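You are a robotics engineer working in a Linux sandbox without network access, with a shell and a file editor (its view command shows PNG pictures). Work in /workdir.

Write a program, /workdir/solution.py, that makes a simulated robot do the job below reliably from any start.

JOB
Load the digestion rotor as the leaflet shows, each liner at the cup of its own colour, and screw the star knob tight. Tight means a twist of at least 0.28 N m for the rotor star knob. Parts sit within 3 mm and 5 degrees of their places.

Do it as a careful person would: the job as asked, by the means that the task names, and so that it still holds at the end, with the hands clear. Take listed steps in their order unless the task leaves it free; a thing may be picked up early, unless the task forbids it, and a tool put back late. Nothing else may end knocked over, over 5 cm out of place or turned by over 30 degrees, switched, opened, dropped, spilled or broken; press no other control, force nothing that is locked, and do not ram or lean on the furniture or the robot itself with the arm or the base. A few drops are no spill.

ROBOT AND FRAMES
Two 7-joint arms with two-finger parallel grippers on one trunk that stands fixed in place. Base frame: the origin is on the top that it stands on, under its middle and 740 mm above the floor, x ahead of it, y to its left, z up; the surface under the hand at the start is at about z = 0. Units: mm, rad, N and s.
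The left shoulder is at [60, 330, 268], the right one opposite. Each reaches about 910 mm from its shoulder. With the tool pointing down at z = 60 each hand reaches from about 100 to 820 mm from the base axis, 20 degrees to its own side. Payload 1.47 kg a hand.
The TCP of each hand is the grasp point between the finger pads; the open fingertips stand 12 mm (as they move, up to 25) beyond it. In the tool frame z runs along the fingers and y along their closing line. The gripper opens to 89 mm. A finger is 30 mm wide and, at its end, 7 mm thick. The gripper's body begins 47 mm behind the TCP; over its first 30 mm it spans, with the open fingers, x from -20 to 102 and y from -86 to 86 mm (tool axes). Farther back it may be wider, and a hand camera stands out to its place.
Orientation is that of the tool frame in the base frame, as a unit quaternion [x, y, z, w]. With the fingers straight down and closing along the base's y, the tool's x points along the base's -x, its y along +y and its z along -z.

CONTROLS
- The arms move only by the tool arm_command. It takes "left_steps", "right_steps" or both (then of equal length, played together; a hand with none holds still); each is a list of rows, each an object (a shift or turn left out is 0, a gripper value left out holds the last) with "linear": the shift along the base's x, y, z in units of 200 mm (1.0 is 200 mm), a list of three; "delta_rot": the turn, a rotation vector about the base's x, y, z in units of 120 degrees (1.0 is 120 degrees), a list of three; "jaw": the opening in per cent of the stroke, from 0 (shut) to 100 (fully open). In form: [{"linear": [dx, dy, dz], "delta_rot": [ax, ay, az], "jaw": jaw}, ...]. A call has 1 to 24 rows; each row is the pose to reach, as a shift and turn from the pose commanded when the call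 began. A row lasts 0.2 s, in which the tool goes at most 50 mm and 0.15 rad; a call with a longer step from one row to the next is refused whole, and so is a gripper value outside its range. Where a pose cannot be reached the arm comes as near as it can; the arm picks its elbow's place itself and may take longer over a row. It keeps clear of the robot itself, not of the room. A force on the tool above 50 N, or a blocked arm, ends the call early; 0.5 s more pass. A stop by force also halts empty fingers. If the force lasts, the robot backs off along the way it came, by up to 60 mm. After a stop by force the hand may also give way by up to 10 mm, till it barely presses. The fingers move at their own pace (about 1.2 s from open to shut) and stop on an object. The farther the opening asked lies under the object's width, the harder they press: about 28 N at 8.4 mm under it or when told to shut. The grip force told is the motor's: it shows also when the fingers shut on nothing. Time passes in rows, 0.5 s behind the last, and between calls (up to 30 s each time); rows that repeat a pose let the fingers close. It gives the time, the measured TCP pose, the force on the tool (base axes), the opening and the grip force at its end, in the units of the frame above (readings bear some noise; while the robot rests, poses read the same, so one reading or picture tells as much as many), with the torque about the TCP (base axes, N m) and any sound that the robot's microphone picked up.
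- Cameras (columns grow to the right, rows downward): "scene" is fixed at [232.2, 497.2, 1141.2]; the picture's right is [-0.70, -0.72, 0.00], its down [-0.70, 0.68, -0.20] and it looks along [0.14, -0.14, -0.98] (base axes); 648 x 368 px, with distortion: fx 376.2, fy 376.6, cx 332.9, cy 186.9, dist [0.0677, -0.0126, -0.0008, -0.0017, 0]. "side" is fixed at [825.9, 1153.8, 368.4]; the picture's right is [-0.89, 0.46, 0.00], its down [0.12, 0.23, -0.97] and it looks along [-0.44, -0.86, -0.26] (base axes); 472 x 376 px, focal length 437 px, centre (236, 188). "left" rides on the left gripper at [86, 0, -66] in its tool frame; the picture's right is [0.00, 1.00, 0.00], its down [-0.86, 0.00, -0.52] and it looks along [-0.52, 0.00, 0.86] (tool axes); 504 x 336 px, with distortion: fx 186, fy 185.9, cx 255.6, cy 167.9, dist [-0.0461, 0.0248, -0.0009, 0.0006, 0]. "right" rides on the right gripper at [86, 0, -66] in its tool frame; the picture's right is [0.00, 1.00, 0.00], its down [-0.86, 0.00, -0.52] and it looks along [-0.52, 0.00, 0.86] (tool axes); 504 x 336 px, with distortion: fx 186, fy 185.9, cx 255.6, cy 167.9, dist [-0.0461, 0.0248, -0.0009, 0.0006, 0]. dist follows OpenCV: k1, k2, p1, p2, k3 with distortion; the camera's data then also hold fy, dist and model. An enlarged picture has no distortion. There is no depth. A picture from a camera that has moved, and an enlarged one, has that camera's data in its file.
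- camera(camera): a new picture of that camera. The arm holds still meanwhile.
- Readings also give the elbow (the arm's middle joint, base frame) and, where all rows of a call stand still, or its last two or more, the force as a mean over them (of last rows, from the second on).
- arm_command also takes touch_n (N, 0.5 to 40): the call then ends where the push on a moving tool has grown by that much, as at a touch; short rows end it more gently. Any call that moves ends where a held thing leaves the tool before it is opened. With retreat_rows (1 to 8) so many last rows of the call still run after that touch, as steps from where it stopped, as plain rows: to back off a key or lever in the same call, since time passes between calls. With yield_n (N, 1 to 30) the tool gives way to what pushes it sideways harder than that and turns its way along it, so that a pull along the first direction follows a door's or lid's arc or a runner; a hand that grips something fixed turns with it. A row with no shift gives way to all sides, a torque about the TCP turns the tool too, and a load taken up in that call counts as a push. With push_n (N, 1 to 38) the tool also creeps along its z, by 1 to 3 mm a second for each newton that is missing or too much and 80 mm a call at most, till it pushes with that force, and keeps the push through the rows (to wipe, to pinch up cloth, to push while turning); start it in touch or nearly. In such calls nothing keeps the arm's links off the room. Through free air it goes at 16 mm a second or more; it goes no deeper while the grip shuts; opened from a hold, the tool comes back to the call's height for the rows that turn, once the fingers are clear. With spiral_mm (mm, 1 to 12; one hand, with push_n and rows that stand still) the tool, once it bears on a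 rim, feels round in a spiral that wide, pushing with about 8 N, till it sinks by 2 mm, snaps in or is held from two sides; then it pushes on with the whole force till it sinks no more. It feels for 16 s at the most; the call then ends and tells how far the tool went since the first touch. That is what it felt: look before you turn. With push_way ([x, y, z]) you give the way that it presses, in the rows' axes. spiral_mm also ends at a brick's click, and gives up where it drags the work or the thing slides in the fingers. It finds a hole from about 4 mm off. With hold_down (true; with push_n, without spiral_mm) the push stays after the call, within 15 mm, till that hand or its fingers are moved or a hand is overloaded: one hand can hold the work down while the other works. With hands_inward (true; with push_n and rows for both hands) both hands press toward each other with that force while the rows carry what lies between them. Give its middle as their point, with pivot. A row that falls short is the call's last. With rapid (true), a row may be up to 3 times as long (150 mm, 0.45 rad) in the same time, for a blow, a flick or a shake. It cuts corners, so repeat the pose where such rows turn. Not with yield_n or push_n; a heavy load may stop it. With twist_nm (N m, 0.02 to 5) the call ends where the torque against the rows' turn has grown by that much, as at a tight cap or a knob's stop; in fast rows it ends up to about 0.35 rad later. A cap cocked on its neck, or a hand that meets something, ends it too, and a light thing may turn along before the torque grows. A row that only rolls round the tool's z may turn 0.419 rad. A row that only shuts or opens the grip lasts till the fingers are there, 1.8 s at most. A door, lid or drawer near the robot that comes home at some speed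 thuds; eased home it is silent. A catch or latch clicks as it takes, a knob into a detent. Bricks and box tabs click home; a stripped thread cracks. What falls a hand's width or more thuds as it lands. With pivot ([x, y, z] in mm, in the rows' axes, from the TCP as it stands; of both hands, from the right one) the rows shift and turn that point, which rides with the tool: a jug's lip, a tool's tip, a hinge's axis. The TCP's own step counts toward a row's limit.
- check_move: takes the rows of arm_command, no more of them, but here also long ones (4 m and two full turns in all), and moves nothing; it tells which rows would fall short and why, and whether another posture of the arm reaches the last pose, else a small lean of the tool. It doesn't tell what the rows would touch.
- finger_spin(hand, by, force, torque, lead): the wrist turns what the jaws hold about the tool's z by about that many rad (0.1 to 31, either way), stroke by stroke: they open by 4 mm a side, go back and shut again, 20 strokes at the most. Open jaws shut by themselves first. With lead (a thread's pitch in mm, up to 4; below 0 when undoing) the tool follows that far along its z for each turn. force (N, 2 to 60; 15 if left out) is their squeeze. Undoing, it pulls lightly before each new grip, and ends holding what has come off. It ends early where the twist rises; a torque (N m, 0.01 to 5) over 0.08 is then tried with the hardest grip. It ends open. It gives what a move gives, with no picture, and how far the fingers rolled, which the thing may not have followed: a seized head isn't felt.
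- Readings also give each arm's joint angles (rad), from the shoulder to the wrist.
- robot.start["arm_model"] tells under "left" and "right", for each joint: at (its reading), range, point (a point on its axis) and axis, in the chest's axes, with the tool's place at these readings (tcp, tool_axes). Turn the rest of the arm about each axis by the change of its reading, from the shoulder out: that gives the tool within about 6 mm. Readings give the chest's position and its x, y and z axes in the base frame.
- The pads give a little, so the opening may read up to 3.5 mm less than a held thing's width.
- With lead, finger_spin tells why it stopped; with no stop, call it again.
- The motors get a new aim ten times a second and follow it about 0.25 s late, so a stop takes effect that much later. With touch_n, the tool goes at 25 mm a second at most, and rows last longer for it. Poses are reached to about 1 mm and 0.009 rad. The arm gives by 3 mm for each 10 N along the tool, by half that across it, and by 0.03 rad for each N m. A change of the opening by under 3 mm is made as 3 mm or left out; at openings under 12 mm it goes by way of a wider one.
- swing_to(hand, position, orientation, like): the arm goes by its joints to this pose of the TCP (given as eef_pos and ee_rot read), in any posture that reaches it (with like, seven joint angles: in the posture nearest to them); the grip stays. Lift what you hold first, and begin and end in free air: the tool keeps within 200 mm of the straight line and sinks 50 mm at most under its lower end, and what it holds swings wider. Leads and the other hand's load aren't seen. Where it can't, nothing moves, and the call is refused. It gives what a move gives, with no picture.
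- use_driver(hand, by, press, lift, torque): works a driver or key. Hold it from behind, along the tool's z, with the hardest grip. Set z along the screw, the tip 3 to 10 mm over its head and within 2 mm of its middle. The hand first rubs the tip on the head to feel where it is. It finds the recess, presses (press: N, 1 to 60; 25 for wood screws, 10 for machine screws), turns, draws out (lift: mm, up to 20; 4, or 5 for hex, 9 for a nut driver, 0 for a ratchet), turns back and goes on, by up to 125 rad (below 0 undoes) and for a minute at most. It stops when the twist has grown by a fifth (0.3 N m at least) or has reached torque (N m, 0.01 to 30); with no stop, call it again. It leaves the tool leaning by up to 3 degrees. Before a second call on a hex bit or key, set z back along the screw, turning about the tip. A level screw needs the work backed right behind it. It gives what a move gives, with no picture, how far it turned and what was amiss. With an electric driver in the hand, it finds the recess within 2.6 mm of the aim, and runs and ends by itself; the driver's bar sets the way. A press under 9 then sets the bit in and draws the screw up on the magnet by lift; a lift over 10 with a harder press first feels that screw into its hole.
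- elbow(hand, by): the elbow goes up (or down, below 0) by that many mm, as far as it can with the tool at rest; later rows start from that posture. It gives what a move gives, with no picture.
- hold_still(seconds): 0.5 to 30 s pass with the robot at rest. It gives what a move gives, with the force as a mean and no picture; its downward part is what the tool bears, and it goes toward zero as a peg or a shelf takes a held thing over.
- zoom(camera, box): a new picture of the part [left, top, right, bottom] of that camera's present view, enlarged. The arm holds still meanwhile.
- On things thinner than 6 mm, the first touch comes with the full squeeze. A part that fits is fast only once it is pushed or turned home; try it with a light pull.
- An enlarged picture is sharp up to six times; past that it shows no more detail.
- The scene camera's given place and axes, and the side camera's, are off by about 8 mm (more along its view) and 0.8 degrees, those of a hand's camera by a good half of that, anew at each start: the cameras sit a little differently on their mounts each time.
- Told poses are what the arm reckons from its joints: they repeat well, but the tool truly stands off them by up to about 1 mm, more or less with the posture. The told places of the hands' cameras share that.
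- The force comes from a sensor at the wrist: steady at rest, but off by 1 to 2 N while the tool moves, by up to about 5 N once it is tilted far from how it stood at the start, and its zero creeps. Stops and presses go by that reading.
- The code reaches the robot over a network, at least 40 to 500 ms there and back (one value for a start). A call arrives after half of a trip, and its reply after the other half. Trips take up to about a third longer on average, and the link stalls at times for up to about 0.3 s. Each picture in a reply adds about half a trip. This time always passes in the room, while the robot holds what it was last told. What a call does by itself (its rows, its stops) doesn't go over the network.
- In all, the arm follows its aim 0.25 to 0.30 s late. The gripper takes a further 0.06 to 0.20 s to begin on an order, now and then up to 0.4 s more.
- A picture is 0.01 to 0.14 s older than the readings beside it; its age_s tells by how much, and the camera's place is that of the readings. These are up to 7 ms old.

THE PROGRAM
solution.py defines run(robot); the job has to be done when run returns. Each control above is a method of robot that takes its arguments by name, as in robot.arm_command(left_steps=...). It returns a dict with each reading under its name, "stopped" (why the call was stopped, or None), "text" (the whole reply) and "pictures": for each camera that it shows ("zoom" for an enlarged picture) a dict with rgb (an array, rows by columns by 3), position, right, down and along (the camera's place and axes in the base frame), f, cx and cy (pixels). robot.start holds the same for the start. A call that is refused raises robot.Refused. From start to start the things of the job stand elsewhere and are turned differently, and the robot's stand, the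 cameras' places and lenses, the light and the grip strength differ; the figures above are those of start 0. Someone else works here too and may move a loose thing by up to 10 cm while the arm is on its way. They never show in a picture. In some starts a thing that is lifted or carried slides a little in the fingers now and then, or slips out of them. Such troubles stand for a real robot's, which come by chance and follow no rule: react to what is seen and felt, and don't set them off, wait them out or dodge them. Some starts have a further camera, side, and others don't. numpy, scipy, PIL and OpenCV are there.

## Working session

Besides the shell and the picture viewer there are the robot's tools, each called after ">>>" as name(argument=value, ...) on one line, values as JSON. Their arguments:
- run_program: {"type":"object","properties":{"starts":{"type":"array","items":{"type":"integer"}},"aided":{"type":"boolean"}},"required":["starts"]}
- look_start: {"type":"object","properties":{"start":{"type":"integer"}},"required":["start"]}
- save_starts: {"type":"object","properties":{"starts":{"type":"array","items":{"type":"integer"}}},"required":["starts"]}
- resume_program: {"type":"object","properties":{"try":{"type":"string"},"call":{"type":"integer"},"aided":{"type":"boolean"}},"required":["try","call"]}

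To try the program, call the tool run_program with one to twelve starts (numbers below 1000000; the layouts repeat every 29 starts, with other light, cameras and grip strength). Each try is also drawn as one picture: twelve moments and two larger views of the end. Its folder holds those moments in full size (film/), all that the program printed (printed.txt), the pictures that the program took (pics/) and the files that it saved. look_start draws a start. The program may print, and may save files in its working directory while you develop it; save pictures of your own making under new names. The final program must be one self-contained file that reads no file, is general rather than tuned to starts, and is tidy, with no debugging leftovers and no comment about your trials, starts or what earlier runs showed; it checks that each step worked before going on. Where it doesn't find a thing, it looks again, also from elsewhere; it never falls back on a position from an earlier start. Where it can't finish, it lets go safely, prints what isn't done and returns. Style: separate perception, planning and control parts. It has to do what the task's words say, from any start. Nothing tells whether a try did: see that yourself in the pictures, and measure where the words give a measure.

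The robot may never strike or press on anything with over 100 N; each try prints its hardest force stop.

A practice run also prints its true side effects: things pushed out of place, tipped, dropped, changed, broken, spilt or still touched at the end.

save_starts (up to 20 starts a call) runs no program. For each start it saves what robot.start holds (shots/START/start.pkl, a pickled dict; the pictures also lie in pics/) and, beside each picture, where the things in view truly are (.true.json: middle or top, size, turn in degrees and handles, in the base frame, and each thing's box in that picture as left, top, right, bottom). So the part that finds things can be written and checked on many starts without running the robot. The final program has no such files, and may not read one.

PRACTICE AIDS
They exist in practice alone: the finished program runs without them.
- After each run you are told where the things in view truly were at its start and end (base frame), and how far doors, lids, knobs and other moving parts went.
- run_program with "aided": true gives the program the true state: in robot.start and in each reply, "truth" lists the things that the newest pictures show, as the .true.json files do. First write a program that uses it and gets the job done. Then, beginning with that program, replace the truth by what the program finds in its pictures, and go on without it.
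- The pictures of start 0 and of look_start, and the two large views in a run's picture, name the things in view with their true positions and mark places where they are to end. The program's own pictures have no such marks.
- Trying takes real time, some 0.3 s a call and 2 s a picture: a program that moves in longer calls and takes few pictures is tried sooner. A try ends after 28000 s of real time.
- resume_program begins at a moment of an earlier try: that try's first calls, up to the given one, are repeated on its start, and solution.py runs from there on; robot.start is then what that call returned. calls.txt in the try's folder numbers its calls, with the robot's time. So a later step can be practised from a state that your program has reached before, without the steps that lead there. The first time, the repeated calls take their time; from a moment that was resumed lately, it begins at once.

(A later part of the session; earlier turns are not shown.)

```bash
cd /workdir && cat src/e_planning.py
```

```text
# ======================================================================================
# Planning
# ======================================================================================

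DOWN = np.diag([1.0, -1.0, -1.0])   # the tool with its fingers straight down and its camera toward +x
FULL_GAP = 88.8
OVER_PARTS = 122.0                  # a height that clears every part standing on the table
OVER_ROTOR = SPINDLE_TOP + 15
MOST_ROLL = 2.4                     # of the wrist, either way from having the camera outward
PICK_SPARE, RELEASE_SPARE = 14.0, 9.0   # by how much the fingers open wider than a part
KNOB_STEP = KNOB.period / 2             # grips this far apart each have one pad on a lobe and one across two
LEANS = (0, 10, -10, 20, -20, 30, -30, 40)  # degrees
ANY_TURN, QUARTER_TURNS = np.arange(36) * np.pi / 18, np.arange(4) * np.pi / 2
MOST_LEAN = np.radians(77)


@dataclass(frozen=True)
class Grip:
    """Where a kind of part is gripped: from above when it stands, across its body when it has fallen."""
    width: float
    depths: tuple     # of the fingertips under the part's top: a deep, secure one, then any that needs less room
    girth: float      # the width of its body
    stations: tuple   # heights in the part at which its body may be gripped, the best first


GRIPS = {SLEEVE: Grip(40.0, (44.0, 18.0), 40.0, (42, 56, 28, 70, 14, 80, 4)),
         LINER: Grip(32.0, (42.0, 17.0), 32.0, (66, 82, 52, 96, 36, 20, 6)),
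         LID: Grip(18.0, (13.0,), 36.0, (10.5,)),
         CROSS: Grip(48.0, (18.0,), 48.0, (23,)),
         KNOB: Grip(42.0, (17.0,), 42.0, (12,))}


# ---- The shapes of the robot and the room ---------------------------------------------

def tool_turn(yaw, lean=0.0):
    """The tool with its camera toward `yaw` and its fingertips leaning away from the camera."""
    return turn(yaw) @ DOWN @ spin([0.0, -lean, 0.0])


def fingertip(gap):
    """How far the fingertips stand beyond the TCP."""
    return np.sqrt(59 ** 2 - (gap / 2 - 7.5) ** 2) - 34


def box_skin(step, *ranges):
    """Points on the faces of a box."""
    axes = [np.linspace(low, high, max(int(np.ceil((high - low) / step)), 1) + 1) for low, high in ranges]
    points = np.array(list(itertools.product(*axes)))
    return points[np.any(np.isclose(points[..., None], np.array(ranges)), axis=(1, 2))]


@lru_cache
def hand_skin(gap):
    """Points on the hand and its camera, in the tool frame."""
    tip, inner = fingertip(gap), gap / 2
    link_y, link_z = 52 + 0.39 * gap, -39 - 0.31 * gap
    finger = np.vstack([box_skin(11, (-16, 16), (inner, inner + 7), (tip - 9, tip)),
                        box_skin(11, (-16, 16), (inner, inner + 14), (tip - 40, tip - 9)),
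                        *(box_skin(16, (-16, 16), (y - 8, y), (z - 20, z))
                          for y, z in np.linspace((inner + 17, tip - 42), (link_y, link_z), 4))])
    return np.vstack([finger, finger * [1, -1, 1],
                      box_skin(14, (-27, 27), (-51, 51), (-70, -47)), box_skin(19, (-37, 37), (-51, 51), (-155, -70)),
                      box_skin(12, (-55, -37), (-17, 17), (-120, -84)), box_skin(14, (75, 108), (-14, 14), (-100, -64)),
                      box_skin(14, (50, 75), (-14, 14), (-125, -90))])


def fingers(tool, gap):
    """The fingers as a thing that hides others from the hand's camera."""
    tip = fingertip(gap)
    pads = [(x, side * (gap / 2 + 6), 7.0, tip - 40, tip + 1) for x in (-11, 0, 11) for side in (-1, 1)]
    links = [(x, side * (gap / 2 + y), 14.0, -70, tip - z) for x in (-6, 6) for side in (-1, 1) for y, z in ((13, 30), (30, 50))]
    return Thing(Kind("fingers", tuple(pads + links)), tool)


def rod(start, end, radius):
    axis = np.asarray(end, float) - start
    length = np.linalg.norm(axis)
    return Thing(Kind("rod", ((0, 0, radius, -0.6 * radius, length + 0.6 * radius),)),
                 Pose(np.asarray(start, float), turn_between(UP, axis / length)))


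MAST = [Thing(Kind("mast", ((0, 0, 47.0, 0, 87.0),) + tuple((x, y, 18.0, 85.0, 106.0) for x in range(-105, 57, 20)
                                                            for y in (-12, 12))), Pose.standing(0, 0)),
        rod((-5, 0, 105), (-190, 0, 815), 19.0)]


@dataclass
class Room:
    """What is in an arm's way: things, the leaflet (known to within `doubt`) and the walls behind and beside it."""
    things: list
    leaflet: Pose
    doubt: float = 0.0

    def without(self, *things):
        return replace(self, things=[thing for thing in self.things if thing not in things])

    def cleared(self, spot, *kinds):
        """The room without the things of these kinds that stand at a spot."""
        return self.without(*(thing for thing in self.things if thing.kind in kinds and level_distance(thing.pose.p, spot) < 10))

    def behind_leaflet(self, points):
        """The distance of points from the leaflet and the walls."""
        across, back, up = np.moveaxis((points - self.leaflet.p) @ self.leaflet.R, -1, 0)
        stand = np.maximum(np.maximum(np.abs(across) - LEAFLET_WIDTH / 2, up - LEAFLET_LENGTH * np.cos(LEAFLET_LEAN)),
                           up * np.sin(LEAFLET_LEAN) - back * np.cos(LEAFLET_LEAN))
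        return np.min([stand, WALL_BEHIND_LEAFLET - back, WALL_LEFT_OF_LEAFLET + across], axis=0) - self.doubt

    def distance(self, points, horizon=120.0):
        """The distance of points from the nearest obstacle, exact up to `horizon`."""
        distance = self.behind_leaflet(points)
        for thing in self.things:
            centre, radius = thing.ball
            near = ((points - centre) ** 2).sum(-1) < (radius + horizon) ** 2
            distance[near] = np.minimum(distance[near], distance_to(thing, points[near]))
        return distance

    def in_front(self, points, eye):
        """Whether points can be seen from `eye` past the leaflet."""
        return self.behind_leaflet(np.linspace(points, eye, 16)).min(0) > -self.doubt

    def could_stand(self, spots):
        """Whether a part's middle could be over these spots of the table."""
        return self.distance(spots * [1, 1, 0] + 6 * UP, 30.0) > 8


class Linkage:
    """An arm in the posture that keeps its elbow up, in the upright plane through its wrist."""
    FOREARM_KINK = 0.222
    WRIST_SPAN = 144.0, 636.0   # least and greatest distance from the shoulder
    COLUMN_RADIUS = 68.0        # the robot keeps its hand out of a column this wide,
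    FOOT = 11.0, 96.0           # which at the foot reaches farther ahead by this much, up to this height
    KEEP_OUT = 62.0             # and it keeps its two arms this far apart

    def __init__(self, model, chest):
        joints, tool = chest.place(model["point"]), chest.place(model["tcp"])
        self.shoulder = joints[1]
        self.upper, self.fore = np.linalg.norm(joints[3] - joints[1]), np.linalg.norm(joints[5] - joints[3])
        self.back = (tool - joints[5]) @ chest.R @ model["tool_axes"][2]
        self.aside = np.sqrt(np.sum((tool - joints[5]) ** 2) - self.back ** 2)
        self.sense = np.sign(model["axis"][0][2])

    def posture(self, p, R):
        """For tool poses: the arm's bends (shoulder, elbow, wrist, behind the tool), and its slack in mm."""
        along = R[..., 2]
        hub = p - self.back * along
        forearm = toward(heading(hub - self.shoulder))
        for _ in range(3):
            outward = unit(forearm - along * (forearm * along).sum(-1, keepdims=True))
            wrist = hub - self.aside * outward
            ray = wrist - self.shoulder
            span, radius, level = np.linalg.norm(ray, axis=-1), level_distance(ray, 0), toward(heading(ray))
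            cosine = (self.upper ** 2 + span ** 2 - self.fore ** 2) / (2 * self.upper * span)
            rise = (np.arctan2(ray[..., 2], radius) + np.arccos(np.clip(cosine, -1, 1)))[..., None]
            elbow = self.shoulder + self.upper * (level * np.cos(rise) + UP * np.sin(rise))
            drop = np.arcsin(unit(wrist - elbow)[..., 2:]) - self.FOREARM_KINK
            forearm = level * np.cos(drop) + UP * np.sin(drop)
        bend = -(along * (UP * np.cos(drop) - level * np.sin(drop))).sum(-1)
        roll = np.arccos(np.clip((R[..., 0] * outward).sum(-1), -1, 1))
        slack = np.min([span - self.WRIST_SPAN[0], self.WRIST_SPAN[1] - span,
                        level_distance(hub, self.shoulder) - self.aside - 45,
                        200 * (bend - 0.25), 200 * (MOST_ROLL - roll), 200 * (2.9 - np.abs(heading(ray)))], axis=0)
        return np.stack([np.broadcast_to(self.shoulder, p.shape), elbow, wrist, hub], axis=-2), slack

    def roll(self, tool):
        return wrap(heading(tool.R[:, 0]) - heading(tool.p - self.shoulder))

    def rough_joints(self, tool, joints):
        """Joint angles that lead to this posture, with the wrist rolled the short way from where `joints` have it."""
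        roll = joints[6] + wrap(-self.sense * self.roll(tool) - joints[6])
        return np.array([self.sense * heading(tool.p - self.shoulder), 0.0, 0.0, 2.0, 0.0, 1.3, roll])

    def shape(self, tool, elbow=None, spare=KEEP_OUT):
        """The whole arm as things, thicker by `spare`."""
        shoulder, planned, wrist, hub = self.posture(tool.p, tool.R)[0]
        elbow = planned if elbow is None else elbow
        links = [(shoulder * [1, 1, 0] + 28 * UP, shoulder, 52.0), (shoulder, elbow, 65.0), (elbow, wrist, 65.0),
                 (wrist, hub, 55.0), (hub, tool.p, 55.0), (*tool.place([[0, -60, -60], [0, 60, -60]]), 45.0),
                 (*tool.place([[0, 0, -95], [85, 0, -85]]), 38.0)]
        return [rod(start, end, radius + spare) for start, end, radius in links]

    def margins(self, room, tools, skin):
        """For each tool pose, how far the arm and `skin` keep from the room and (but for the fingertips) the table; and its slack."""
        p, R = np.array([tool.p for tool in tools]), np.array([tool.R for tool in tools])
        bends, slack = self.posture(p, R)
        links = np.concatenate([bends, (p - 155 * R[..., 2])[:, None]], axis=1)
        links = np.linspace(links[:, :-1], links[:, 1:], 8, axis=2)
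        arm = (np.minimum(room.distance(links), links[..., 2]) - np.array([60, 58, 48, 45])[:, None]).min((1, 2))
        points = skin @ R.transpose(0, 2, 1) + p[:, None]
        column = np.hypot(level_distance(points, self.shoulder), np.maximum(points[..., 2] - self.shoulder[2], 0))
        foot = np.maximum(level_distance(points, self.shoulder + [self.FOOT[0], 0, 0]) - self.COLUMN_RADIUS, points[..., 2] - self.FOOT[1])
        hand = np.min([room.distance(points, 45.0), column - self.COLUMN_RADIUS, foot], axis=(0, 2))
        return np.min([arm, hand, points[:, skin[:, 2] < -25, 2].min(1)], axis=0), slack


# ---- Where to grip, and where to look from --------------------------------------------

def grip_pose(kind, yaw, lean, depth, cornered=1.0):
    """The tool in a part's own frame, gripping it. A leaning pad takes the part more or less near its lower corner."""
    R, aside = tool_turn(yaw, lean), 18 * lean * cornered
    contact = np.array([aside, 0.0, fingertip(GRIPS[kind].width)])
    corner_drop = (16 - abs(aside)) * np.sin(abs(lean))
    return Pose((kind.height - depth + corner_drop) * UP - R @ contact, R)


def best_descents(arm, room, tools, gap, rise, penalties=0.0):
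    """Tool poses that the hand can come straight down to from `rise` above: (worth, pose), best first."""
    slack = np.min([arm.posture(np.array([tool.p + height * UP for tool in tools]), np.array([tool.R for tool in tools]))[1]
                    for height in np.linspace(0, rise, 4)], axis=0)
    ranked = []
    for tool, spare, penalty in zip(tools, slack, np.broadcast_to(penalties, len(tools))):
        if spare > 0:
            heights = np.linspace(0, rise, int(rise / 35) + 2)
            margin = arm.margins(room, [tool.raised(height) for height in heights], hand_skin(gap))[0].min()
            if margin > 1:
                worth = np.interp(margin, (1, 3.5, 5, 14), (-15, 0, 5, 14)) + np.interp(spare, (0, 6, 30), (-6, 0.6, 3))
                ranked.append((worth - 1.5 * abs(arm.roll(tool)) - penalty, tool))
    return sorted(ranked, key=lambda item: -item[0])


def pick_poses(arm, room, part, lean, depth, rise=OVER_PARTS):
    yaws = KNOB_STEP * (np.arange(10) + 0.5) if part.kind is KNOB else np.arange(24) * np.pi / 12
    upright = Pose.standing(*part.pose.p, yaw=part.pose.yaw)
    grips = list(itertools.product(yaws, [1.0] if abs(lean) < 0.3 else [1.0, 0.55, 0.1] if part.kind.long else [1.0, 0.55]))
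    tools = [upright @ grip_pose(part.kind, yaw, lean, depth, cornered) for yaw, cornered in grips]
    penalties = [6 * (1 - cornered) for _, cornered in grips]
    return best_descents(arm, room.without(part), tools, GRIPS[part.kind].width + PICK_SPARE, rise, penalties)


def put_poses(arm, room, hold, gap, place, turns, rise, view=None):
    """Tool poses that set a held part (at `hold` in the tool frame) at `place`, the camera toward `view` if given."""
    tools = [place @ Pose.standing(0, 0, yaw=yaw) @ hold.inverse() for yaw in turns]
    askew = 0.0 if view is None else np.abs(wrap(np.array([tool.yaw for tool in tools]) - view))
    return best_descents(arm, room, tools, gap, rise, 6 * np.maximum(askew - 1.3, 0))


def held_by(tool, part):
    """A part in the frame of a tool that grips it."""
    return carried(tool.inverse(), [part])[0].facing(-UP)


def rests_of(held, gap):
    """Ways to leave a held part on the table at the origin, the most upright first: (the part's tilt, tool pose)."""
    for tilt in np.radians((0, 90) if held.kind.long else range(0, 121, 12)):
        for side in (1, -1):
            part = Thing(held.kind, Pose(np.zeros(3), spin([0.0, side * tilt, 0.0]) @ turn(np.pi / 2 - heading(held.pose.R[1]))))
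            tool = part.pose @ held.pose.inverse()
            skin = hand_skin(gap)
            lowest = min(part.lowest, (tool.place(skin)[:, 2] - np.where(skin[:, 2] < -25, 6.0, 1.0)).min())
            if -tool.R[2, 2] > np.cos(MOST_LEAN) and part.lowest - lowest < (0.1 if held.kind.long else 8.0):
                yield tilt, tool.raised(-lowest)
                break


def within_reach(arm, rest, spots):
    """Whether the arm can set a part down in this way at some of the spots."""
    turns = np.array([turn(yaw) for yaw in ANY_TURN[::2]])
    p = np.array(spots)[:, None] + turns @ rest.p
    R = np.broadcast_to(turns @ rest.R, p.shape + (3,))
    return (np.minimum(arm.posture(p, R)[1], arm.posture(p + OVER_PARTS * UP, R)[1]) > 5).sum() > 6


def body_grips(part):
    """Tool poses that grip a fallen part across its body with the closing line level, each with a penalty."""
    grip, axis = GRIPS[part.kind], part.pose.R[:, 2]
    yaws = heading(axis) + np.array([0, np.pi]) if np.sin(part.pose.tilt) > 0.1 else np.arange(12) * np.pi / 6
    for yaw, lean, station, bite in itertools.product(yaws, np.radians(range(-60, 46, 15)), grip.stations, (13.5, 7.5)):
        contact, R = part.pose.place(station * UP), tool_turn(yaw, lean)
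        drop = min(bite, contact[2] - 2.5)   # of the pads' lowest corner under the contact
        aside = (16 - 0.75 * drop) * np.clip(lean / 0.8, -1, 1)
        behind = (drop - (16 - abs(aside)) * np.sin(abs(lean))) / np.cos(lean)
        tool = Pose(contact - R @ [aside, 0.0, fingertip(grip.girth) - behind], R)
        yield tool, 4 * lean ** 2 + grip.stations.index(station) + 3 * (bite < 10)


def righting_poses(arm, room, part, spare, spots):
    """Grips on a fallen part as (worth, pose), best first. The more upright it can be left at the spots, the better."""
    girth, ranked = GRIPS[part.kind].girth, []
    tools, penalties = zip(*body_grips(part))
    for worth, tool in best_descents(arm, room.without(part), tools, girth + spare, OVER_PARTS, penalties):
        if distance_to(part, tool.place(hand_skin(girth + 6))).min() > 1.5:
            rests = (rest for rest in rests_of(held_by(tool, part), girth + RELEASE_SPARE) if within_reach(arm, rest[1], spots))
            ranked += [(worth - 25 * tilt - 6 * (1 + rest.R[2, 2]), tool) for tilt, rest in itertools.islice(rests, 1)]
    return sorted(ranked, key=lambda item: -item[0])


def free_turns(arm, room, tool):
    """How far the hand on the knob can turn back and on, as whole numbers of steps (back first)."""
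    limits = []
    for way in (1, -1):
        tools = [Pose(tool.p, turn(way * half * KNOB_STEP / 2) @ tool.R) for half in range(1, 17)]
        margin, slack = arm.margins(room, tools, hand_skin(GRIPS[KNOB].width + PICK_SPARE))
        limits.append(way * (int(np.argmin(np.append((margin > 6) & (slack > 0), False))) // 2))
    return limits


# ---- Ways through the air -------------------------------------------------------------

def polar(arm, tool):
    """A tool pose as heading, radius, height, roll and tilt (two numbers) about the arm's column."""
    angle, roll = heading(tool.p - arm.shoulder), arm.roll(tool)
    tilt = Rotation.from_matrix(turn(-angle - roll) @ tool.R @ DOWN).as_rotvec()
    return np.array([angle, level_distance(tool.p, arm.shoulder), tool.p[2], roll, *tilt])


def from_polar(arm, x):
    return Pose(arm.shoulder * [1, 1, 0] + x[1] * toward(x[0]) + x[2] * UP, turn(x[0] + x[3]) @ spin(x[4:]) @ DOWN)


def polar_leg(arm, start, end):
    """Tool poses a row apart from one polar pose to another."""
    change = end - start
    length = np.linalg.norm([change[0] * max(start[1], end[1]), change[1], change[2]])
    angle = abs(change[0] + change[3]) + np.linalg.norm(change[4:])
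    count = int(np.ceil(max(length / 40, angle / 0.135)))
    return [from_polar(arm, start + change * step / count) for step in range(1, count + 1)]


def detours(a, b):
    """Lists of stops that lead from one polar pose to another, the plainest first."""
    def by_way_of(radii, lift, slant=0.0):
        stops = [a + slant * (b - a), b + slant * (a - b)]
        for stop, radius in zip(stops, radii):
            stop[1:3] = radius, max(a[2], b[2]) + lift
        return [a, *stops, b]

    yield [a, b]
    for lift, bulge, slant in sorted(itertools.product((0, 40, 90, 160), (0, 70, -70, 150, -150), (0.0, 0.25)),
                                     key=lambda detour: detour[0] + abs(detour[1]) + 100 * detour[2]):
        yield by_way_of((a[1] + bulge, b[1] + bulge), lift, slant)
    for lift, radius in itertools.product((0, 70, 150), (min(a[1], b[1]), 350, 230)):
        yield by_way_of((radius, radius), lift)


def plan_way(arm, room, start, goal, skin, roll=None):
    """Legs of tool poses from start to goal that keep clear of the room, or None."""
    a, b = polar(arm, start), polar(arm, goal)
    if roll is not None:
        a[3] = roll + wrap(a[3] - roll)
    margins, slacks = arm.margins(room, [start, goal], skin)
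    best, best_cost = None, np.inf
    for stops in detours(a, b):
        legs = [leg for leg in (polar_leg(arm, *pair) for pair in zip(stops, stops[1:])) if leg]
        tools = [tool for leg in legs for tool in leg]
        if not tools:
            return []
        if arm.posture(np.array([tool.p for tool in tools]), np.array([tool.R for tool in tools]))[1].min() < min(*slacks, 0) - 5:
            continue
        margin = arm.margins(room, tools, skin)[0]
        gone = np.array([[np.linalg.norm(tool.p - end.p) for end in (start, goal)] for tool in tools])
        wanted = np.minimum((margins - 2 + 0.15 * gone).min(1), 22.0)
        cost = np.maximum(wanted - margin, 0).max()
        if cost < best_cost and margin.min() > min(*margins, 10.0) - 3:
            best, best_cost = legs, cost
        if best_cost == 0:
            break
    return best


def parking_poses(arm, room, work):
    """Poses for an idle arm that it can swing to from the last spot of the work, the farthest from them all first."""
    angles = np.radians(np.arange(-160, 161, 10))
    home = np.abs(angles - heading(work[-1] - arm.shoulder)).argmin()
    found = []
    for radius, height in ((190, 550), (260, 470), (260, 550), (330, 470), (330, 550), (450, 420), (450, 500)):
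        tools = [from_polar(arm, np.array([angle, radius, height, 0, 0, 0, 0])) for angle in angles]
        margin, slack = arm.margins(room, tools, hand_skin(FULL_GAP))
        free = (margin > 20) & (slack > 0)
        for i, tool in enumerate(tools):
            if free[min(i, home):max(i, home) + 1].all():
                bends = np.vstack([arm.posture(tool.p, tool.R)[0][1:], tool.place([100, 0, 0])])
                distances = level_distance(bends[:, None], work).min(1)
                apart = min(distances.min() + 0.2 * distances.mean(), 650)
                found.append((apart + 0.2 * height - 0.1 * radius - 2 * abs(angles[i] - angles[home]), tool))
    return [tool for _, tool in sorted(found, key=lambda item: -item[0])]


def viewing_pose(arm, room, spot, height, roll, skin):
    """A free pose with this roll, as nearly at `height` over the spot as may be; or None."""
    angle, radius = heading(spot - arm.shoulder), level_distance(spot, arm.shoulder)
    changes = sorted(itertools.product((0, 40, -40, 90, -90, -160, -240), (0, 50, 100)), key=lambda c: abs(c[0]) + c[1])
    for outward, upward in changes:
        tool = from_polar(arm, np.array([angle, radius + outward, height + upward, roll, 0, 0, 0]))
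        margin, slack = arm.margins(room, [tool], skin)
        if margin[0] > 20 and slack[0] > 0:
            return tool
    return None
```

```bash
cd /workdir && head -70 runs/040_start135/log.txt | cut -c1-220; head -50 runs/040_start135/calls.txt | cut -c1-200
```

```text
  2     [call 2 elbow] None 
  2 arrived right [ 0.03 -0.64  0.18  1.57  0.13  2.19 -0.27]
  4     [call 4 elbow] None 
  4 arrived left [ 0.09 -0.62  0.33  2.46  0.2   1.29  2.01]
  5 sight rotor 0.91 [319.79 190.57   2.57] 1.47
  6 arrived left [ 0.4  -0.59  0.08  2.46  0.05  1.27  0.71]
  7 sight rotor 0.92 [324.67 189.77   2.67] 1.47
  8 arrived left [ 0.74 -0.6  -0.19  2.46 -0.11  1.27 -0.64]
  9 sight rotor 0.90 [324.77 184.77   2.72] 1.47
 11     [call 11 elbow] None 
 11 arrived left [ 0.98 -0.64 -0.38  2.46 -0.24  1.3  -1.96]
 12 sight rotor 0.89 [319.86 184.1    2.4 ] 1.47
 12 calibration left [ 4.36 -3.85 -3.  ] [3.4  2.9  4.36] 0.18 [0.91 0.92 0.90 0.89]
 14     [call 14 elbow] None 
 14 arrived left [ 0.78 -0.62 -0.2   2.23 -0.11  1.53 -2.08]
 16 found sleeve [324.32 487.14  41.83] 0.00 0.94 None True True
 17 found sleeve [435.84 372.41  41.77] 0.00 0.94 None True True
 18 found sleeve [214.93 335.59  41.88] 0.00 0.94 None True True
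 19 found lid [259.89  48.07  14.01] 0.00 0.89 None True True
 20 found lid [148.15 268.56  14.04] 0.00 0.89 None True True
 21 found sleeve [625.19 435.92  41.66] 0.00 0.95 None True True
 22 found lid [368.41  33.52  14.  ] 0.00 0.85 None True True
 23 found liner [290.18 -38.52  52.02] 0.00 0.88 green True True
 24 found lid [529.17 206.92  13.94] 0.00 0.88 None True True
 25 found cross [698.59 297.41  14.57] 0.00 0.92 None True True
 26 found knob [681.79 234.78  10.53] 0.00 0.36 None True True
 27 found knob [627.5  290.95  10.58] 0.00 0.48 None True True
 28 found knob [682.12 344.61  10.56] 0.00 0.40 None True True
 29 arrived left [ 0.42 -0.61  0.05  2.23  0.03  1.51 -0.78]
 31 found knob [110.85  49.65  10.48] 0.00 0.97 None True True
 32 found liner [165.62 117.25  51.95] 0.00 0.86 blue True True
 33 found liner [202.51  12.76  52.11] 0.00 0.89 yellow True True
 34 found liner [207.84 115.59  51.98] 0.00 0.19 None False True
 36     [call 36 elbow] None 
 36 arrived left [ 0.31 -0.61  0.13  2.23  0.08  1.52  0.67]
 38 found liner [196.25 -88.44  51.93] 0.00 0.88 red True True
 40     [call 40 elbow] None 
 40 arrived left [ 0.13 -0.63  0.25  2.23  0.14  1.53  2.04]
 41 parts [[sleeve None [324.00 487.00]] [sleeve None [436.00 372.00]] [sleeve None [215.00 336.00]] [lid None [260.00 48.00]] [lid None [148.00 269.00]] [sleeve None [625.00 436.00]] [lid None [368.00 34.00]] [liner gre
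 41 choice left 9.83 True
 43 arrived left [-0.12  0.54 -0.09  1.39  0.06  1.39  0.04]
 44 pick sleeve None [626.53 433.65   0.  ] moved [ 1.34 -2.28  0.34] 0.93 [  0.18 576.98  66.08   0.08  -0.     0.17   0.  ]
 48 confirm sleeve 0.95 [ 0.05 -0.09 -0.15] 1.00
 48    pic 1
 50 confirm sleeve 0.94 [-0.04 -0.25 -0.19] 1.00
 50    pic 2
 51 gripped 39.70 25.4 [ 0.  -0.1 -0.1]
 53 put sleeve at the yellow cup 12.15 [ -0.59 246.9   80.59  -2.04  -0.     0.18   0.  ]
 55     [call 55 arm_command] stopped in row 5 (left hand): the held thing left the tool; the commanded pose is now the measured one 
 55 TRACE 
 55 PRINT sleeve at the yellow cup: a move was stopped: stopped in row 5 (left hand): the held thing left the tool; the commanded pose is now the measured one
 55 lost at [289.97 235.42 181.51] 29.90
 58 found sleeve [308.79 394.12  42.01] 0.00 0.17 None True True
 59 arrived left [ 0.56 -0.81 -0.11  2.43 -0.08  1.51 -2.1 ]
 61 found sleeve [303.29 424.53  41.98] 0.00 0.22 None True True
 62    pic 3
 62 fallen? sleeve [223.4 312.6  50. ] 90.00 0.26
 63    pic 4
 63 found sleeve [218.07 325.34  20.  ] 90.00 0.16 None True True
 63 fallen? sleeve [223.4 312.6  50. ] 90.00 0.24
 64    pic 5
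 64 found sleeve [216.95 327.03  20.  ] 90.00 0.17 None True True
 64 fallen? sleeve [187.4 356.6  20. ] 90.00 0.17
 65    pic 6
 65 found sleeve [191.8  344.47  20.  ] 90.00 0.00 None False True
 65 fallen? sleeve [219.95 301.25  90.  ] 90.00 0.31
 66    pic 7
 66 found sleeve [221.06 299.79  90.05] 74.46 0.26 None False True
 66 fallen? sleeve [219.95 301.25  90.  ] 90.00 0.29
 67    pic 8
1 6.7 s arm_command
2 7.6 s elbow
3 10.8 s arm_command
4 12.0 s elbow
5 12.1 s zoom
6 15.8 s arm_command
7 15.9 s zoom
8 19.8 s arm_command
9 19.9 s zoom
10 23.7 s arm_command
11 24.7 s elbow
12 24.8 s zoom
13 27.0 s arm_command
14 28.0 s elbow
15 28.1 s camera
16 31.1 s zoom
17 31.3 s zoom
18 31.5 s zoom
19 31.6 s zoom
20 31.8 s zoom
21 32.0 s zoom
22 32.2 s zoom
23 32.4 s zoom
24 32.6 s zoom
25 32.8 s zoom
26 33.1 s zoom
27 33.4 s zoom
28 33.6 s zoom
29 37.0 s arm_command
30 37.1 s camera
31 37.9 s zoom
32 38.2 s zoom
33 38.4 s zoom
34 38.6 s zoom
35 42.1 s arm_command
36 43.2 s elbow
37 43.3 s camera
38 43.8 s zoom
39 47.1 s arm_command
40 48.2 s elbow
41 48.3 s camera
42 51.0 s arm_command
43 54.7 s arm_command
44 54.8 s camera
45 55.1 s check_move
46 56.3 s arm_command
47 59.8 s arm_command
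48 59.9 s zoom
49 62.6 s arm_command
50 62.7 s zoom
```

View /workdir/runs/040_start135/film.png

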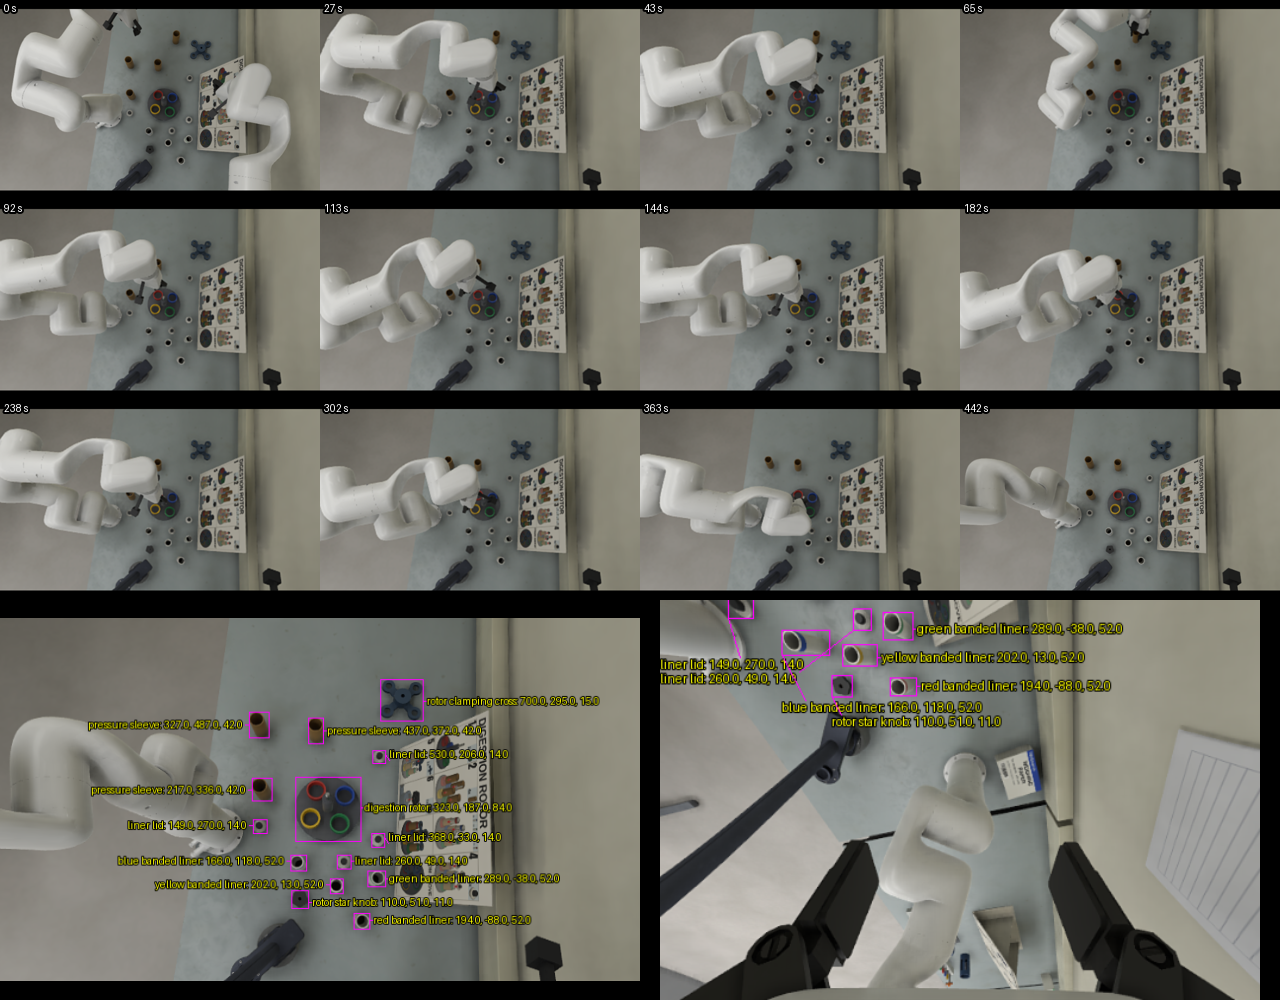

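```bash
cd /workdir && sed -n 1,470p src/i_job.py
```

```text
# ======================================================================================
# The job
# ======================================================================================

class Unfinished(Exception):
    """The job can't be carried on."""


class RotorInDoubt(Trouble):
    """The rotor, or what is on it, is not as it was thought to be."""


class GripInDoubt(Trouble):
    """The held part may not sit in the fingers as it was thought to."""


class TableInDoubt(Trouble):
    """The hand has met something where nothing was thought to be."""


SETBACKS = Trouble, ValueError, cv2.error   # a fit that breaks down is tried again, too
SEAT_HEIGHTS = {SLEEVE: 14.0, LINER: 14.0, LID: 110.0, CROSS: 123.0, KNOB: 153.0}   # of a seated part's underside
AIMED_TWIST, LEAST_TWIST = 0.43, 0.34   # N m, both with a margin over the 0.28 that is asked
SUPPORTS = {LINER: SLEEVE, LID: LINER}
GOOD_PLAN = 6.0   # the worth from which no better plan is looked for
HANDY = -10.0     # the worth from which a grip on a fallen part is likely to stand it up
SURE = 0.6   # the outline score from which a thing counts as seen


@dataclass(frozen=True)
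class Seat:
    """Where a part belongs: at one of the four cups, or on the spindle."""
    kind: Kind
    cup: int = None
    colour: str = None

    def __str__(self):
        return self.kind.name + (f" at the {self.colour} cup" if self.colour else "")

    @property
    def pose(self):
        """In the rotor's frame."""
        middle = np.zeros(3) if self.cup is None else CUP_CIRCLE * toward(self.cup * np.pi / 2)
        return Pose.standing(*middle[:2], SEAT_HEIGHTS[self.kind])

    @property
    def rim(self):
        """The height at which the part's underside meets what it goes into or over."""
        if self.kind in SUPPORTS:
            return SEAT_HEIGHTS[SUPPORTS[self.kind]] + SUPPORTS[self.kind].height
        return CUP_TOP if self.kind is SLEEVE else SPINDLE_TOP

    @property
    def hover(self):
        """The height at which the part's underside is carried over the rotor."""
        return max(OVER_ROTOR, self.rim + (55 if self.kind is CROSS else 35))

    def let_go(self, hold):
        """How far over its seat a part is let go: a liner slides the last bit, since fingers can't follow it into its sleeve."""
        if self.kind is not LINER:
            return 0.0
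        lowest = hold.inverse().place(hand_skin(GRIPS[LINER].width))[:, 2].min()
        return max(self.rim + 3.0 - self.pose.p[2] - lowest, 0.0)

    def holds(self, part):
        """Whether a part, with its pose in the rotor's frame, sits well within the tolerances."""
        off = part.middle - self.pose.place(part.kind.height / 2 * UP)
        askew = abs(wrap(part.pose.yaw, np.pi / 2)) if part.kind is CROSS else 0.0
        return level_distance(off, 0) < 2.7 and abs(off[2]) < 2.4 and max(part.pose.tilt, askew) < 0.06

    def bears(self, part):
        """Whether a part, with its pose in the rotor's frame, is on this seat, well or not."""
        return part.pose.tilt < 0.1 and level_distance(part.pose.p, self.pose.p) < 5 and -5 < part.pose.p[2] - self.pose.p[2] < 13

    def takes(self, part):
        return part.kind is self.kind and (part.kind is not LINER or part.colour == self.colour)


@dataclass
class Plan:
    """How a part is to be taken."""
    worth: float
    hand: Hand
    part: Thing
    tool: Pose
    width: float    # of the part where it is gripped
    spare: float = PICK_SPARE
    direct: bool = False   # whether this grip can also seat it


class Bench:
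    """What is known of the table, and the looking that keeps it up to date."""

    def __init__(self, robot):
        self.robot = robot
        self.hands = [Hand(robot, side) for side in ("left", "right")]
        self.hand, self.idle = self.hands
        self.rotor = self.leaflet = self.colours = None
        self.doubt = 35.0
        self.loose = []     # parts on the table
        self.lost = []      # parts that are no longer where they were last seen
        self.loaded = {}    # seat: part, with its pose in the rotor's frame
        self.table = []     # spots where parts have stood

    # ---- What is known

    def assembly(self):
        return dict(zip(self.loaded, carried(self.rotor.pose, self.loaded.values())))

    def things(self):
        return [self.rotor, *self.assembly().values(), *self.loose]

    def room(self, other_arm=None):
        """What is in the way of the working arm, or of the idle one if the other arm's shape is given."""
        other_arm = self.idle.shape() if other_arm is None else other_arm
        return Room(self.things() + self.lost + MAST + other_arm, self.leaflet, self.doubt)

    def room_for(self, hand):
        """What will be in a hand's way once it is the working one."""
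        return self.room() if hand is self.hand else self.room(self.hand.arm.shape(self.berths(self.hand)[0]))

    def berths(self, hand):
        other = next(other for other in self.hands if other is not hand)
        return parking_poses(hand.arm, self.room([]), np.linspace(other.arm.shoulder, self.rotor.pose.p, 8))

    def screens(self, but=None):
        """What may hide a thing from the working hand's camera."""
        hand = self.hand
        near = [fingers(hand.tool, hand.gap)] + ([hand.load] if hand.held else [])
        return [thing for thing in self.things() + MAST + hand.shape(0.0)[:2] + near
                if but is None or thing.kind is not but.kind or np.linalg.norm(thing.pose.p - but.pose.p) > 12]

    def free_spots(self, arm, room):
        """Spots of the table to leave a part at, those with much room round them and easy to reach first."""
        spots = np.array([(a + b) / 2 for a, b in itertools.combinations_with_replacement(self.table, 2)]) * [1, 1, 0]
        worth = np.minimum(room.distance(spots + 10 * UP), 90)
        worth -= 0.2 * np.maximum(np.abs(level_distance(spots, arm.shoulder) - 430) - 110, 0) + 0.03 * level_distance(spots, self.rotor.pose.p)
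        chosen = []
        for spot in spots[np.argsort(-worth)]:
            if len(chosen) < 15 and all(level_distance(spot, other) > 50 for other in chosen):
                chosen.append(spot)
        return chosen

    def missing(self):
        """The kinds of which fewer parts are known than the kit has."""
        known = [*self.loose, *self.loaded.values(), *([self.hand.held] if self.hand.held else [])]
        return [kind for kind, count in KIT.items() if sum(part.kind is kind for part in known) < count]

    # ---- The first survey

    def survey(self):
        self.find_rotor_and_leaflet()
        self.hands.sort(key=lambda hand: level_distance(hand.arm.shoulder, self.rotor.pose.p))
        self.take_over(self.hands[0])
        pictures = []
        for picture in self.tour(self.rotor.pose.p, 350.0):
            pictures.append(picture)
            self.look_for_standing(picture)
        leaflet, evidence = refine_leaflet(pictures, self.leaflet)
        if evidence > 0.4:
            self.leaflet, self.doubt = leaflet, 6.0
        self.search()

    def find_rotor_and_leaflet(self):
        pictures = [Picture(self.robot.start["pictures"][name]) for name in ("scene", "left", "right")]
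        for roll in (0.0, 1.6, -1.6, None):
            self.leaflet, evidence = find_leaflet(pictures[-6:])
            centre = self.leaflet.place([0, -150, 0]) if evidence > 0.35 else np.array([350.0, 0, 0])
            pose, self.colours, score = max((find_rotor(picture, centre, 450) for picture in pictures[-3:]),
                                            key=lambda found: found[2])
            if evidence > 0.35 and score > 0.5:
                self.rotor = Thing(ROTOR, pose)
                return
            if roll is not None:
                for hand in self.hands:
                    start = polar(hand.arm, hand.tool)
                    with suppress(Trouble):
                        hand.follow([polar_leg(hand.arm, start, np.array([start[0], 300, 500, roll, 0, 0, 0]))])
                pictures += [Picture(self.robot.camera(camera="scene")["pictures"]["scene"])]
                pictures += [hand.picture() for hand in self.hands]
        raise Unfinished("the rotor and its leaflet were not found")

    def take_over(self, hand):
        """Makes a hand the working one, with the other arm parked."""
        self.hand, self.idle = sorted(self.hands, key=lambda other: other is not hand)
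        self.park(self.idle, self.room(hand.shape()))
        if not hand.calibrated:
            self.calibrate()

    def park(self, hand, room):
        for goal in self.berths(hand)[:12]:
            with suppress(Trouble):
                hand.travel(goal, room)
                return

    def visit(self, spot, height):
        """Takes the hand over a spot with its camera on four sides in turn, yielding at each."""
        rolls = np.array([-2.2, -0.75, 0.75, 2.2]) * (-1 if self.hand.arm.roll(self.hand.tool) > 0 else 1)
        for roll in rolls:
            goal = viewing_pose(self.hand.arm, self.room(), spot, height, roll, self.hand.skin())
            if goal is not None:
                with suppress(Trouble):
                    self.hand.travel(goal, self.room())
                    yield

    def tour(self, spot, height):
        return (self.hand.picture() for _ in self.visit(spot, height))

    def calibrate(self):
        """Finds how the hand's camera sits on its mount, and with that the rotor's true place."""
        for height in (265.0, 310.0, 240.0, 285.0):
            self.hand.mount[:] = 0
            sightings = []
            for _ in self.visit(self.rotor.pose.p, height):
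                picture = self.hand.close_up(self.rotor.pose.place(arc(115 if sightings else 140, 12, 16)[0]))
                rotor = self.sight_rotor(picture, 27.0)
                if rotor is not None:
                    sightings.append((picture, rotor))
                    self.rotor = Thing(ROTOR, Pose.standing(*rotor.pose.p[:2], yaw=rotor.pose.yaw))
            if len(sightings) >= 3:
                rotor, misfit = fit_mount(sightings, self.rotor, self.loaded.values())
                log("calibration", self.hand.side, self.hand.mount[:3] * 1e3, self.hand.mount[3:], misfit, [t.score for _, t in sightings])
                if misfit < 0.45:
                    self.rotor, self.hand.calibrated = rotor, True
                    return
        raise Unfinished("the rotor could not be measured")

    def sight_rotor(self, picture, depth):
        """The rotor as it appears in a picture, from a camera whose distance is in doubt by `depth`; or None."""
        riders = self.loaded.values()
        if riders:
            rotor, colours = find_loaded_rotor(picture, self.rotor, riders, self.colours), self.colours
        else:
            pose, colours, _ = find_rotor(picture, self.rotor.pose.p, 130)
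            quarter = colours.index(self.colours[0])
            rotor, colours = Thing(ROTOR, pose @ Pose.standing(0, 0, yaw=quarter * np.pi / 2)), colours[quarter:] + colours[:quarter]
        rotor = settle_at_any_depth(picture, rotor, carried(rotor.pose, riders), 4.5, depth)
        rotor = fit_pose(picture, rotor, carried(rotor.pose, riders), HELD if depth else STANDING)
        log("sight rotor", rotor.score, rotor.pose.p, rotor.pose.yaw)
        if rotor.score < 0.4:
            return None
        self.colours = colours
        return rotor

    def check_rotor(self):
        """Looks at the rotor from above until it is seen; returns whether it has moved."""
        before = self.rotor.pose
        for _ in self.visit(before.p, 330.0):
            rotor = self.sight_rotor(self.hand.close_up(before.place(arc(200, 12, 16)[0])), 0.0)
            if rotor is not None:
                self.rotor = Thing(ROTOR, Pose.standing(*rotor.pose.p[:2], yaw=rotor.pose.yaw))
                return level_distance(rotor.pose.p, before.p) > 4 or abs(wrap(rotor.pose.yaw - before.yaw)) > 0.05
        raise Unfinished("the rotor is no longer to be seen")

    # ---- Keeping track of the loose parts

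    def bare_room(self):
        """What stands on the table and stays there when an arm moves."""
        return replace(self.room(), things=self.things() + MAST + [hand.shape(0.0)[0] for hand in self.hands])

    def admit(self, picture, part):
        """Counts a part in if a close-up bears it out and it is none of those already known."""
        if part.kind is LINER:
            part.colour = band_colour(picture, part, self.screens())
        known = [*self.loose, *self.assembly().values()]
        named = part.kind is not LINER or part.colour not in [other.colour for other in known] + [None]
        apart = all(np.linalg.norm(part.middle - other.middle) > 24 for other in known)
        log("found", part.kind.name, part.middle, np.degrees(part.pose.tilt), part.score, part.colour, coloured_like(picture, part), apart)
        if part.score > SURE and named and apart and coloured_like(picture, part):
            self.loose.append(part)
            self.lost = [other for other in self.lost if other.kind in self.missing()]
            return True
        return False

    def look_for_standing(self, picture):
        """Adds the missing parts that a wide picture hints at."""
        room = self.bare_room()
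        hints = find_parts(picture, self.missing(), self.rotor.pose.p, 640, self.screens(), room.could_stand)
        for hint in [hint for hint in hints if hint.score > 0.35][:20]:
            if hint.kind in self.missing() and room.in_front(hint.top, picture.pose.p):
                close = self.hand.close_up(thing_skin(hint))
                part = fit_pose(close, settle(close, hint, self.screens(), 7.5, any_yaw=True), self.screens(), STANDING)
                if self.admit(close, part) and not self.lost:
                    self.table.append(part.pose.p)

    def look_for_fallen(self, spot):
        """Adds the lost parts that lie round a spot, on the table or on other things."""
        room, screens = self.bare_room(), self.screens()
        picture = self.hand.close_up(spot * [1, 1, 0] + arc(190.0, 20.0, 16)[0])
        eye = picture.pose.p
        debug_picture(picture, [], [], "search")

        def could_lie(middles):
            return (room.distance(middles, 30.0) > 5) & ~hidden(middles, eye, room.things) & room.in_front(middles, eye)

        for perched, kind in itertools.product((False, True), KIT):
            if not any(part.kind is kind for part in self.lost) or perched and level_distance(spot, self.rotor.pose.p) > 150:
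                continue
            search = (self.rotor.pose.p, 120.0, PERCHES) if perched else (spot, 240.0, RESTS[kind])
            for hint in find_fallen(picture, kind, *search, could_lie)[:4]:
                log("fallen?", kind.name, hint.middle, np.degrees(hint.pose.tilt), hint.score)
                if kind in self.missing():
                    close = self.hand.close_up(thing_skin(hint, 1.3))
                    part = settle_fallen(close, hint, screens, 8.0)
                    debug_picture(close, [part], screens, "fallen")
                    if shown_share(close, part, screens) > 0.5:
                        self.admit(close, part)

    def review(self, picture):
        """Brings the parts that a picture shows well up to date; those that are gone are looked for in it."""
        for part in list(self.loose):
            screens = self.screens(part)
            if picture.scale(part.top) < 0.5 or level_distance(part.top, picture.pose.p) > 260 \
                    or shown_share(picture, part, screens) < (0.7 if part.stands else 0.5):
                continue
            if part.stands:
                view, seen = picture, fit_pose(picture, settle(picture, part, screens, 6.0), screens, STANDING)
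                seen.pose = Pose.standing(*seen.pose.p[:2], yaw=seen.pose.yaw)
            else:
                view = self.hand.close_up(thing_skin(part, 1.3))
                seen = find_again(view, part, screens, 8.0)
                log("review fallen", seen.kind.name, seen.middle, seen.middle - part.middle, np.degrees(seen.pose.tilt), seen.score)
                debug_picture(view, [seen], screens, "review")
            if seen.score > 0.7 or seen.score > (0.35 if part.stands else 0.5) and coloured_like(view, seen):
                part.pose, part.score = seen.pose, seen.score
            else:
                log("gone", part.kind.name, part.pose.p, seen.score)
                self.loose.remove(part)
                self.lost.append(part)
        if self.missing():
            self.look_for_standing(picture)

    def look_round(self, spot, all_sides=False):
        """Looks at a spot from one side after another, until all parts are known or, if asked, from all sides."""
        for picture in self.tour(spot, 320.0):
            self.review(picture)
            if self.lost:
                self.look_for_fallen(spot)
            if not (all_sides or self.missing()):
                return

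    def search(self, far=True):
        """Looks round the spots where parts were lost and then, if `far`, all over the table, until all parts are known."""
        spots = [part.pose.p for part in self.lost]
        if far:
            grid = self.leaflet.place([(across, back, 0) for across in (-560, -190, 190, 560) for back in (-380, -20)])
            spots += sorted([self.rotor.pose.p, *grid], key=lambda spot: level_distance(spot, self.rotor.pose.p))
        for spot in spots:
            if self.missing():
                self.look_round(spot)


class Loader:
    """The steps of the leaflet."""
    TRIES = 10

    def __init__(self, bench):
        self.bench = bench
        self.checked = set()   # seats whose parts were seen to sit well
        self.tried = []        # tool poses that the present step has used
        self.twist = None      # of the knob, once it is tight

    @property
    def hand(self):
        return self.bench.hand

    def seats(self):
        """All seats in the leaflet's order; within a step, the cup that is most hemmed in by the robot comes first."""
        bench = self.bench
        cups = sorted(enumerate(bench.colours), key=lambda cup: level_distance(
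            bench.rotor.pose.place(Seat(SLEEVE, *cup).pose.p), bench.hands[0].arm.shoulder))
        return [Seat(kind, *cup) for kind in (SLEEVE, LINER, LID) for cup in cups] + [Seat(CROSS), Seat(KNOB)]

    def work(self):
        """Goes through the steps in their order, trying again after any trouble."""
        troubles = Counter()
        while self.twist is None:
            seat = next((seat for seat in self.seats() if seat not in self.checked), None)
            try:
                if seat is None:
                    self.twist = self.tighten()
                else:
                    self.load(seat)
            except SETBACKS as trouble:
                log("TRACE", "" if isinstance(trouble, Trouble) else __import__("traceback").format_exc())
                print(f"{seat or 'tightening'}: {trouble}")
                troubles[seat] += 1
                if troubles[seat] == self.TRIES:
                    raise Unfinished(f"{self.TRIES} tries at one step failed")
                with suppress(*SETBACKS):
                    self.recover(seat, trouble)

    def load(self, seat):
        if self.hand.held:
            self.check_grip()
            if not (seat.takes(self.hand.held) and self.put_options(self.hand, seat, self.hand.held, self.hand.width)):
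                self.set_aside()
        if self.hand.held is None:
            self.fetch(seat)
        if seat not in self.bench.loaded:
            self.insert(seat)
        self.inspect(seat)
        self.checked.add(seat)
        self.tried.clear()
        self.hand.wary = False

    @contextmanager
    def trying(self, tool):
        """Notes a tool pose that leads to trouble."""
        try:
            yield
        except Trouble:
            self.tried.append(tool)
            raise

    def untried_first(self, hand, options):
        """Ranks (worth, tool pose) pairs anew: a second try is to differ from the first, in lean or hand if the arm fell short."""
        def doubts(tool):
            balked = [other for other in hand.balked if np.linalg.norm(tool.p - other.p) < 40]
            same_lean = sum(abs(tool.tilt - other.tilt) < 0.08 for other in balked)
            return sum(tool.is_near(other, 15.0, 0.15) for other in self.tried) + len(balked) + same_lean

        return sorted(((worth - 8 * doubts(tool), tool) for worth, tool in options), key=lambda option: -option[0])

    # ---- Taking a part

    def put_options(self, hand, seat, held, width, room=None):
        """Tool poses at which a hand seats a part held in this way, best first."""
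        rotor, let_go = self.bench.rotor.pose, seat.let_go(held.pose)
        if -held.pose.R[2, 2] < np.cos(0.15 if seat.kind is KNOB else 0.65) or let_go > 32:
            return []
        place = rotor @ seat.pose.raised(let_go)
        outward = None if seat.cup is None else heading(place.p - rotor.p)
        room = (room or self.bench.room()).cleared(place.p, SLEEVE, LINER)
        turns = QUARTER_TURNS if seat.kind is CROSS else ANY_TURN
        return self.untried_first(hand, put_poses(hand.arm, room, held.pose, width + RELEASE_SPARE, place, turns,
                                            seat.hover - place.p[2], outward))

    def plans(self, hand, seat, parts):
        """Ways for a hand to take one of these standing parts for a seat."""
        plans, room, grip = [], self.bench.room_for(hand), GRIPS[seat.kind]
        styles = [(12 * abs(lean) + 9 * grip.depths.index(depth), lean, depth) for lean in np.radians(LEANS) for depth in grip.depths]
        for cost, lean, depth in sorted(styles, key=lambda style: style[0]):
            if any(plan.worth > max(11 - cost, 0) for plan in plans):
                break
            for part in parts:
                picks = self.untried_first(hand, pick_poses(hand.arm, room, part, lean, depth))
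                for worth, tool in picks[:3 if part.kind is CROSS else 1]:
                    puts = self.put_options(hand, seat, held_by(tool, part), grip.width, room)
                    worth = (min(worth, puts[0][0]) if puts else worth - 45) - cost - 4 * self.bench.hands.index(hand)
                    plans.append(Plan(worth, hand, part, tool, grip.width, direct=bool(puts)))
        return plans

    def best_plan(self, seat, parts):
        """The best way to take one of these standing parts, with the arm nearer to the rotor if that does well; or None."""
        plans = []
        for hand in self.bench.hands:
            if not any(plan.worth > GOOD_PLAN for plan in plans):
                plans += self.plans(hand, seat, parts)
        return max(plans, key=lambda plan: plan.worth, default=None)

    def righting_options(self, hand, part, spare=PICK_SPARE):
        room = self.bench.room_for(hand)
        return self.untried_first(hand, righting_poses(hand.arm, room, part, spare, self.bench.free_spots(hand.arm, room)))

    def righting_plan(self):
        """The best way to take a part that has fallen, or has landed on something; or None."""
        fallen, plans = [part for part in self.bench.loose if not part.stands], []
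```

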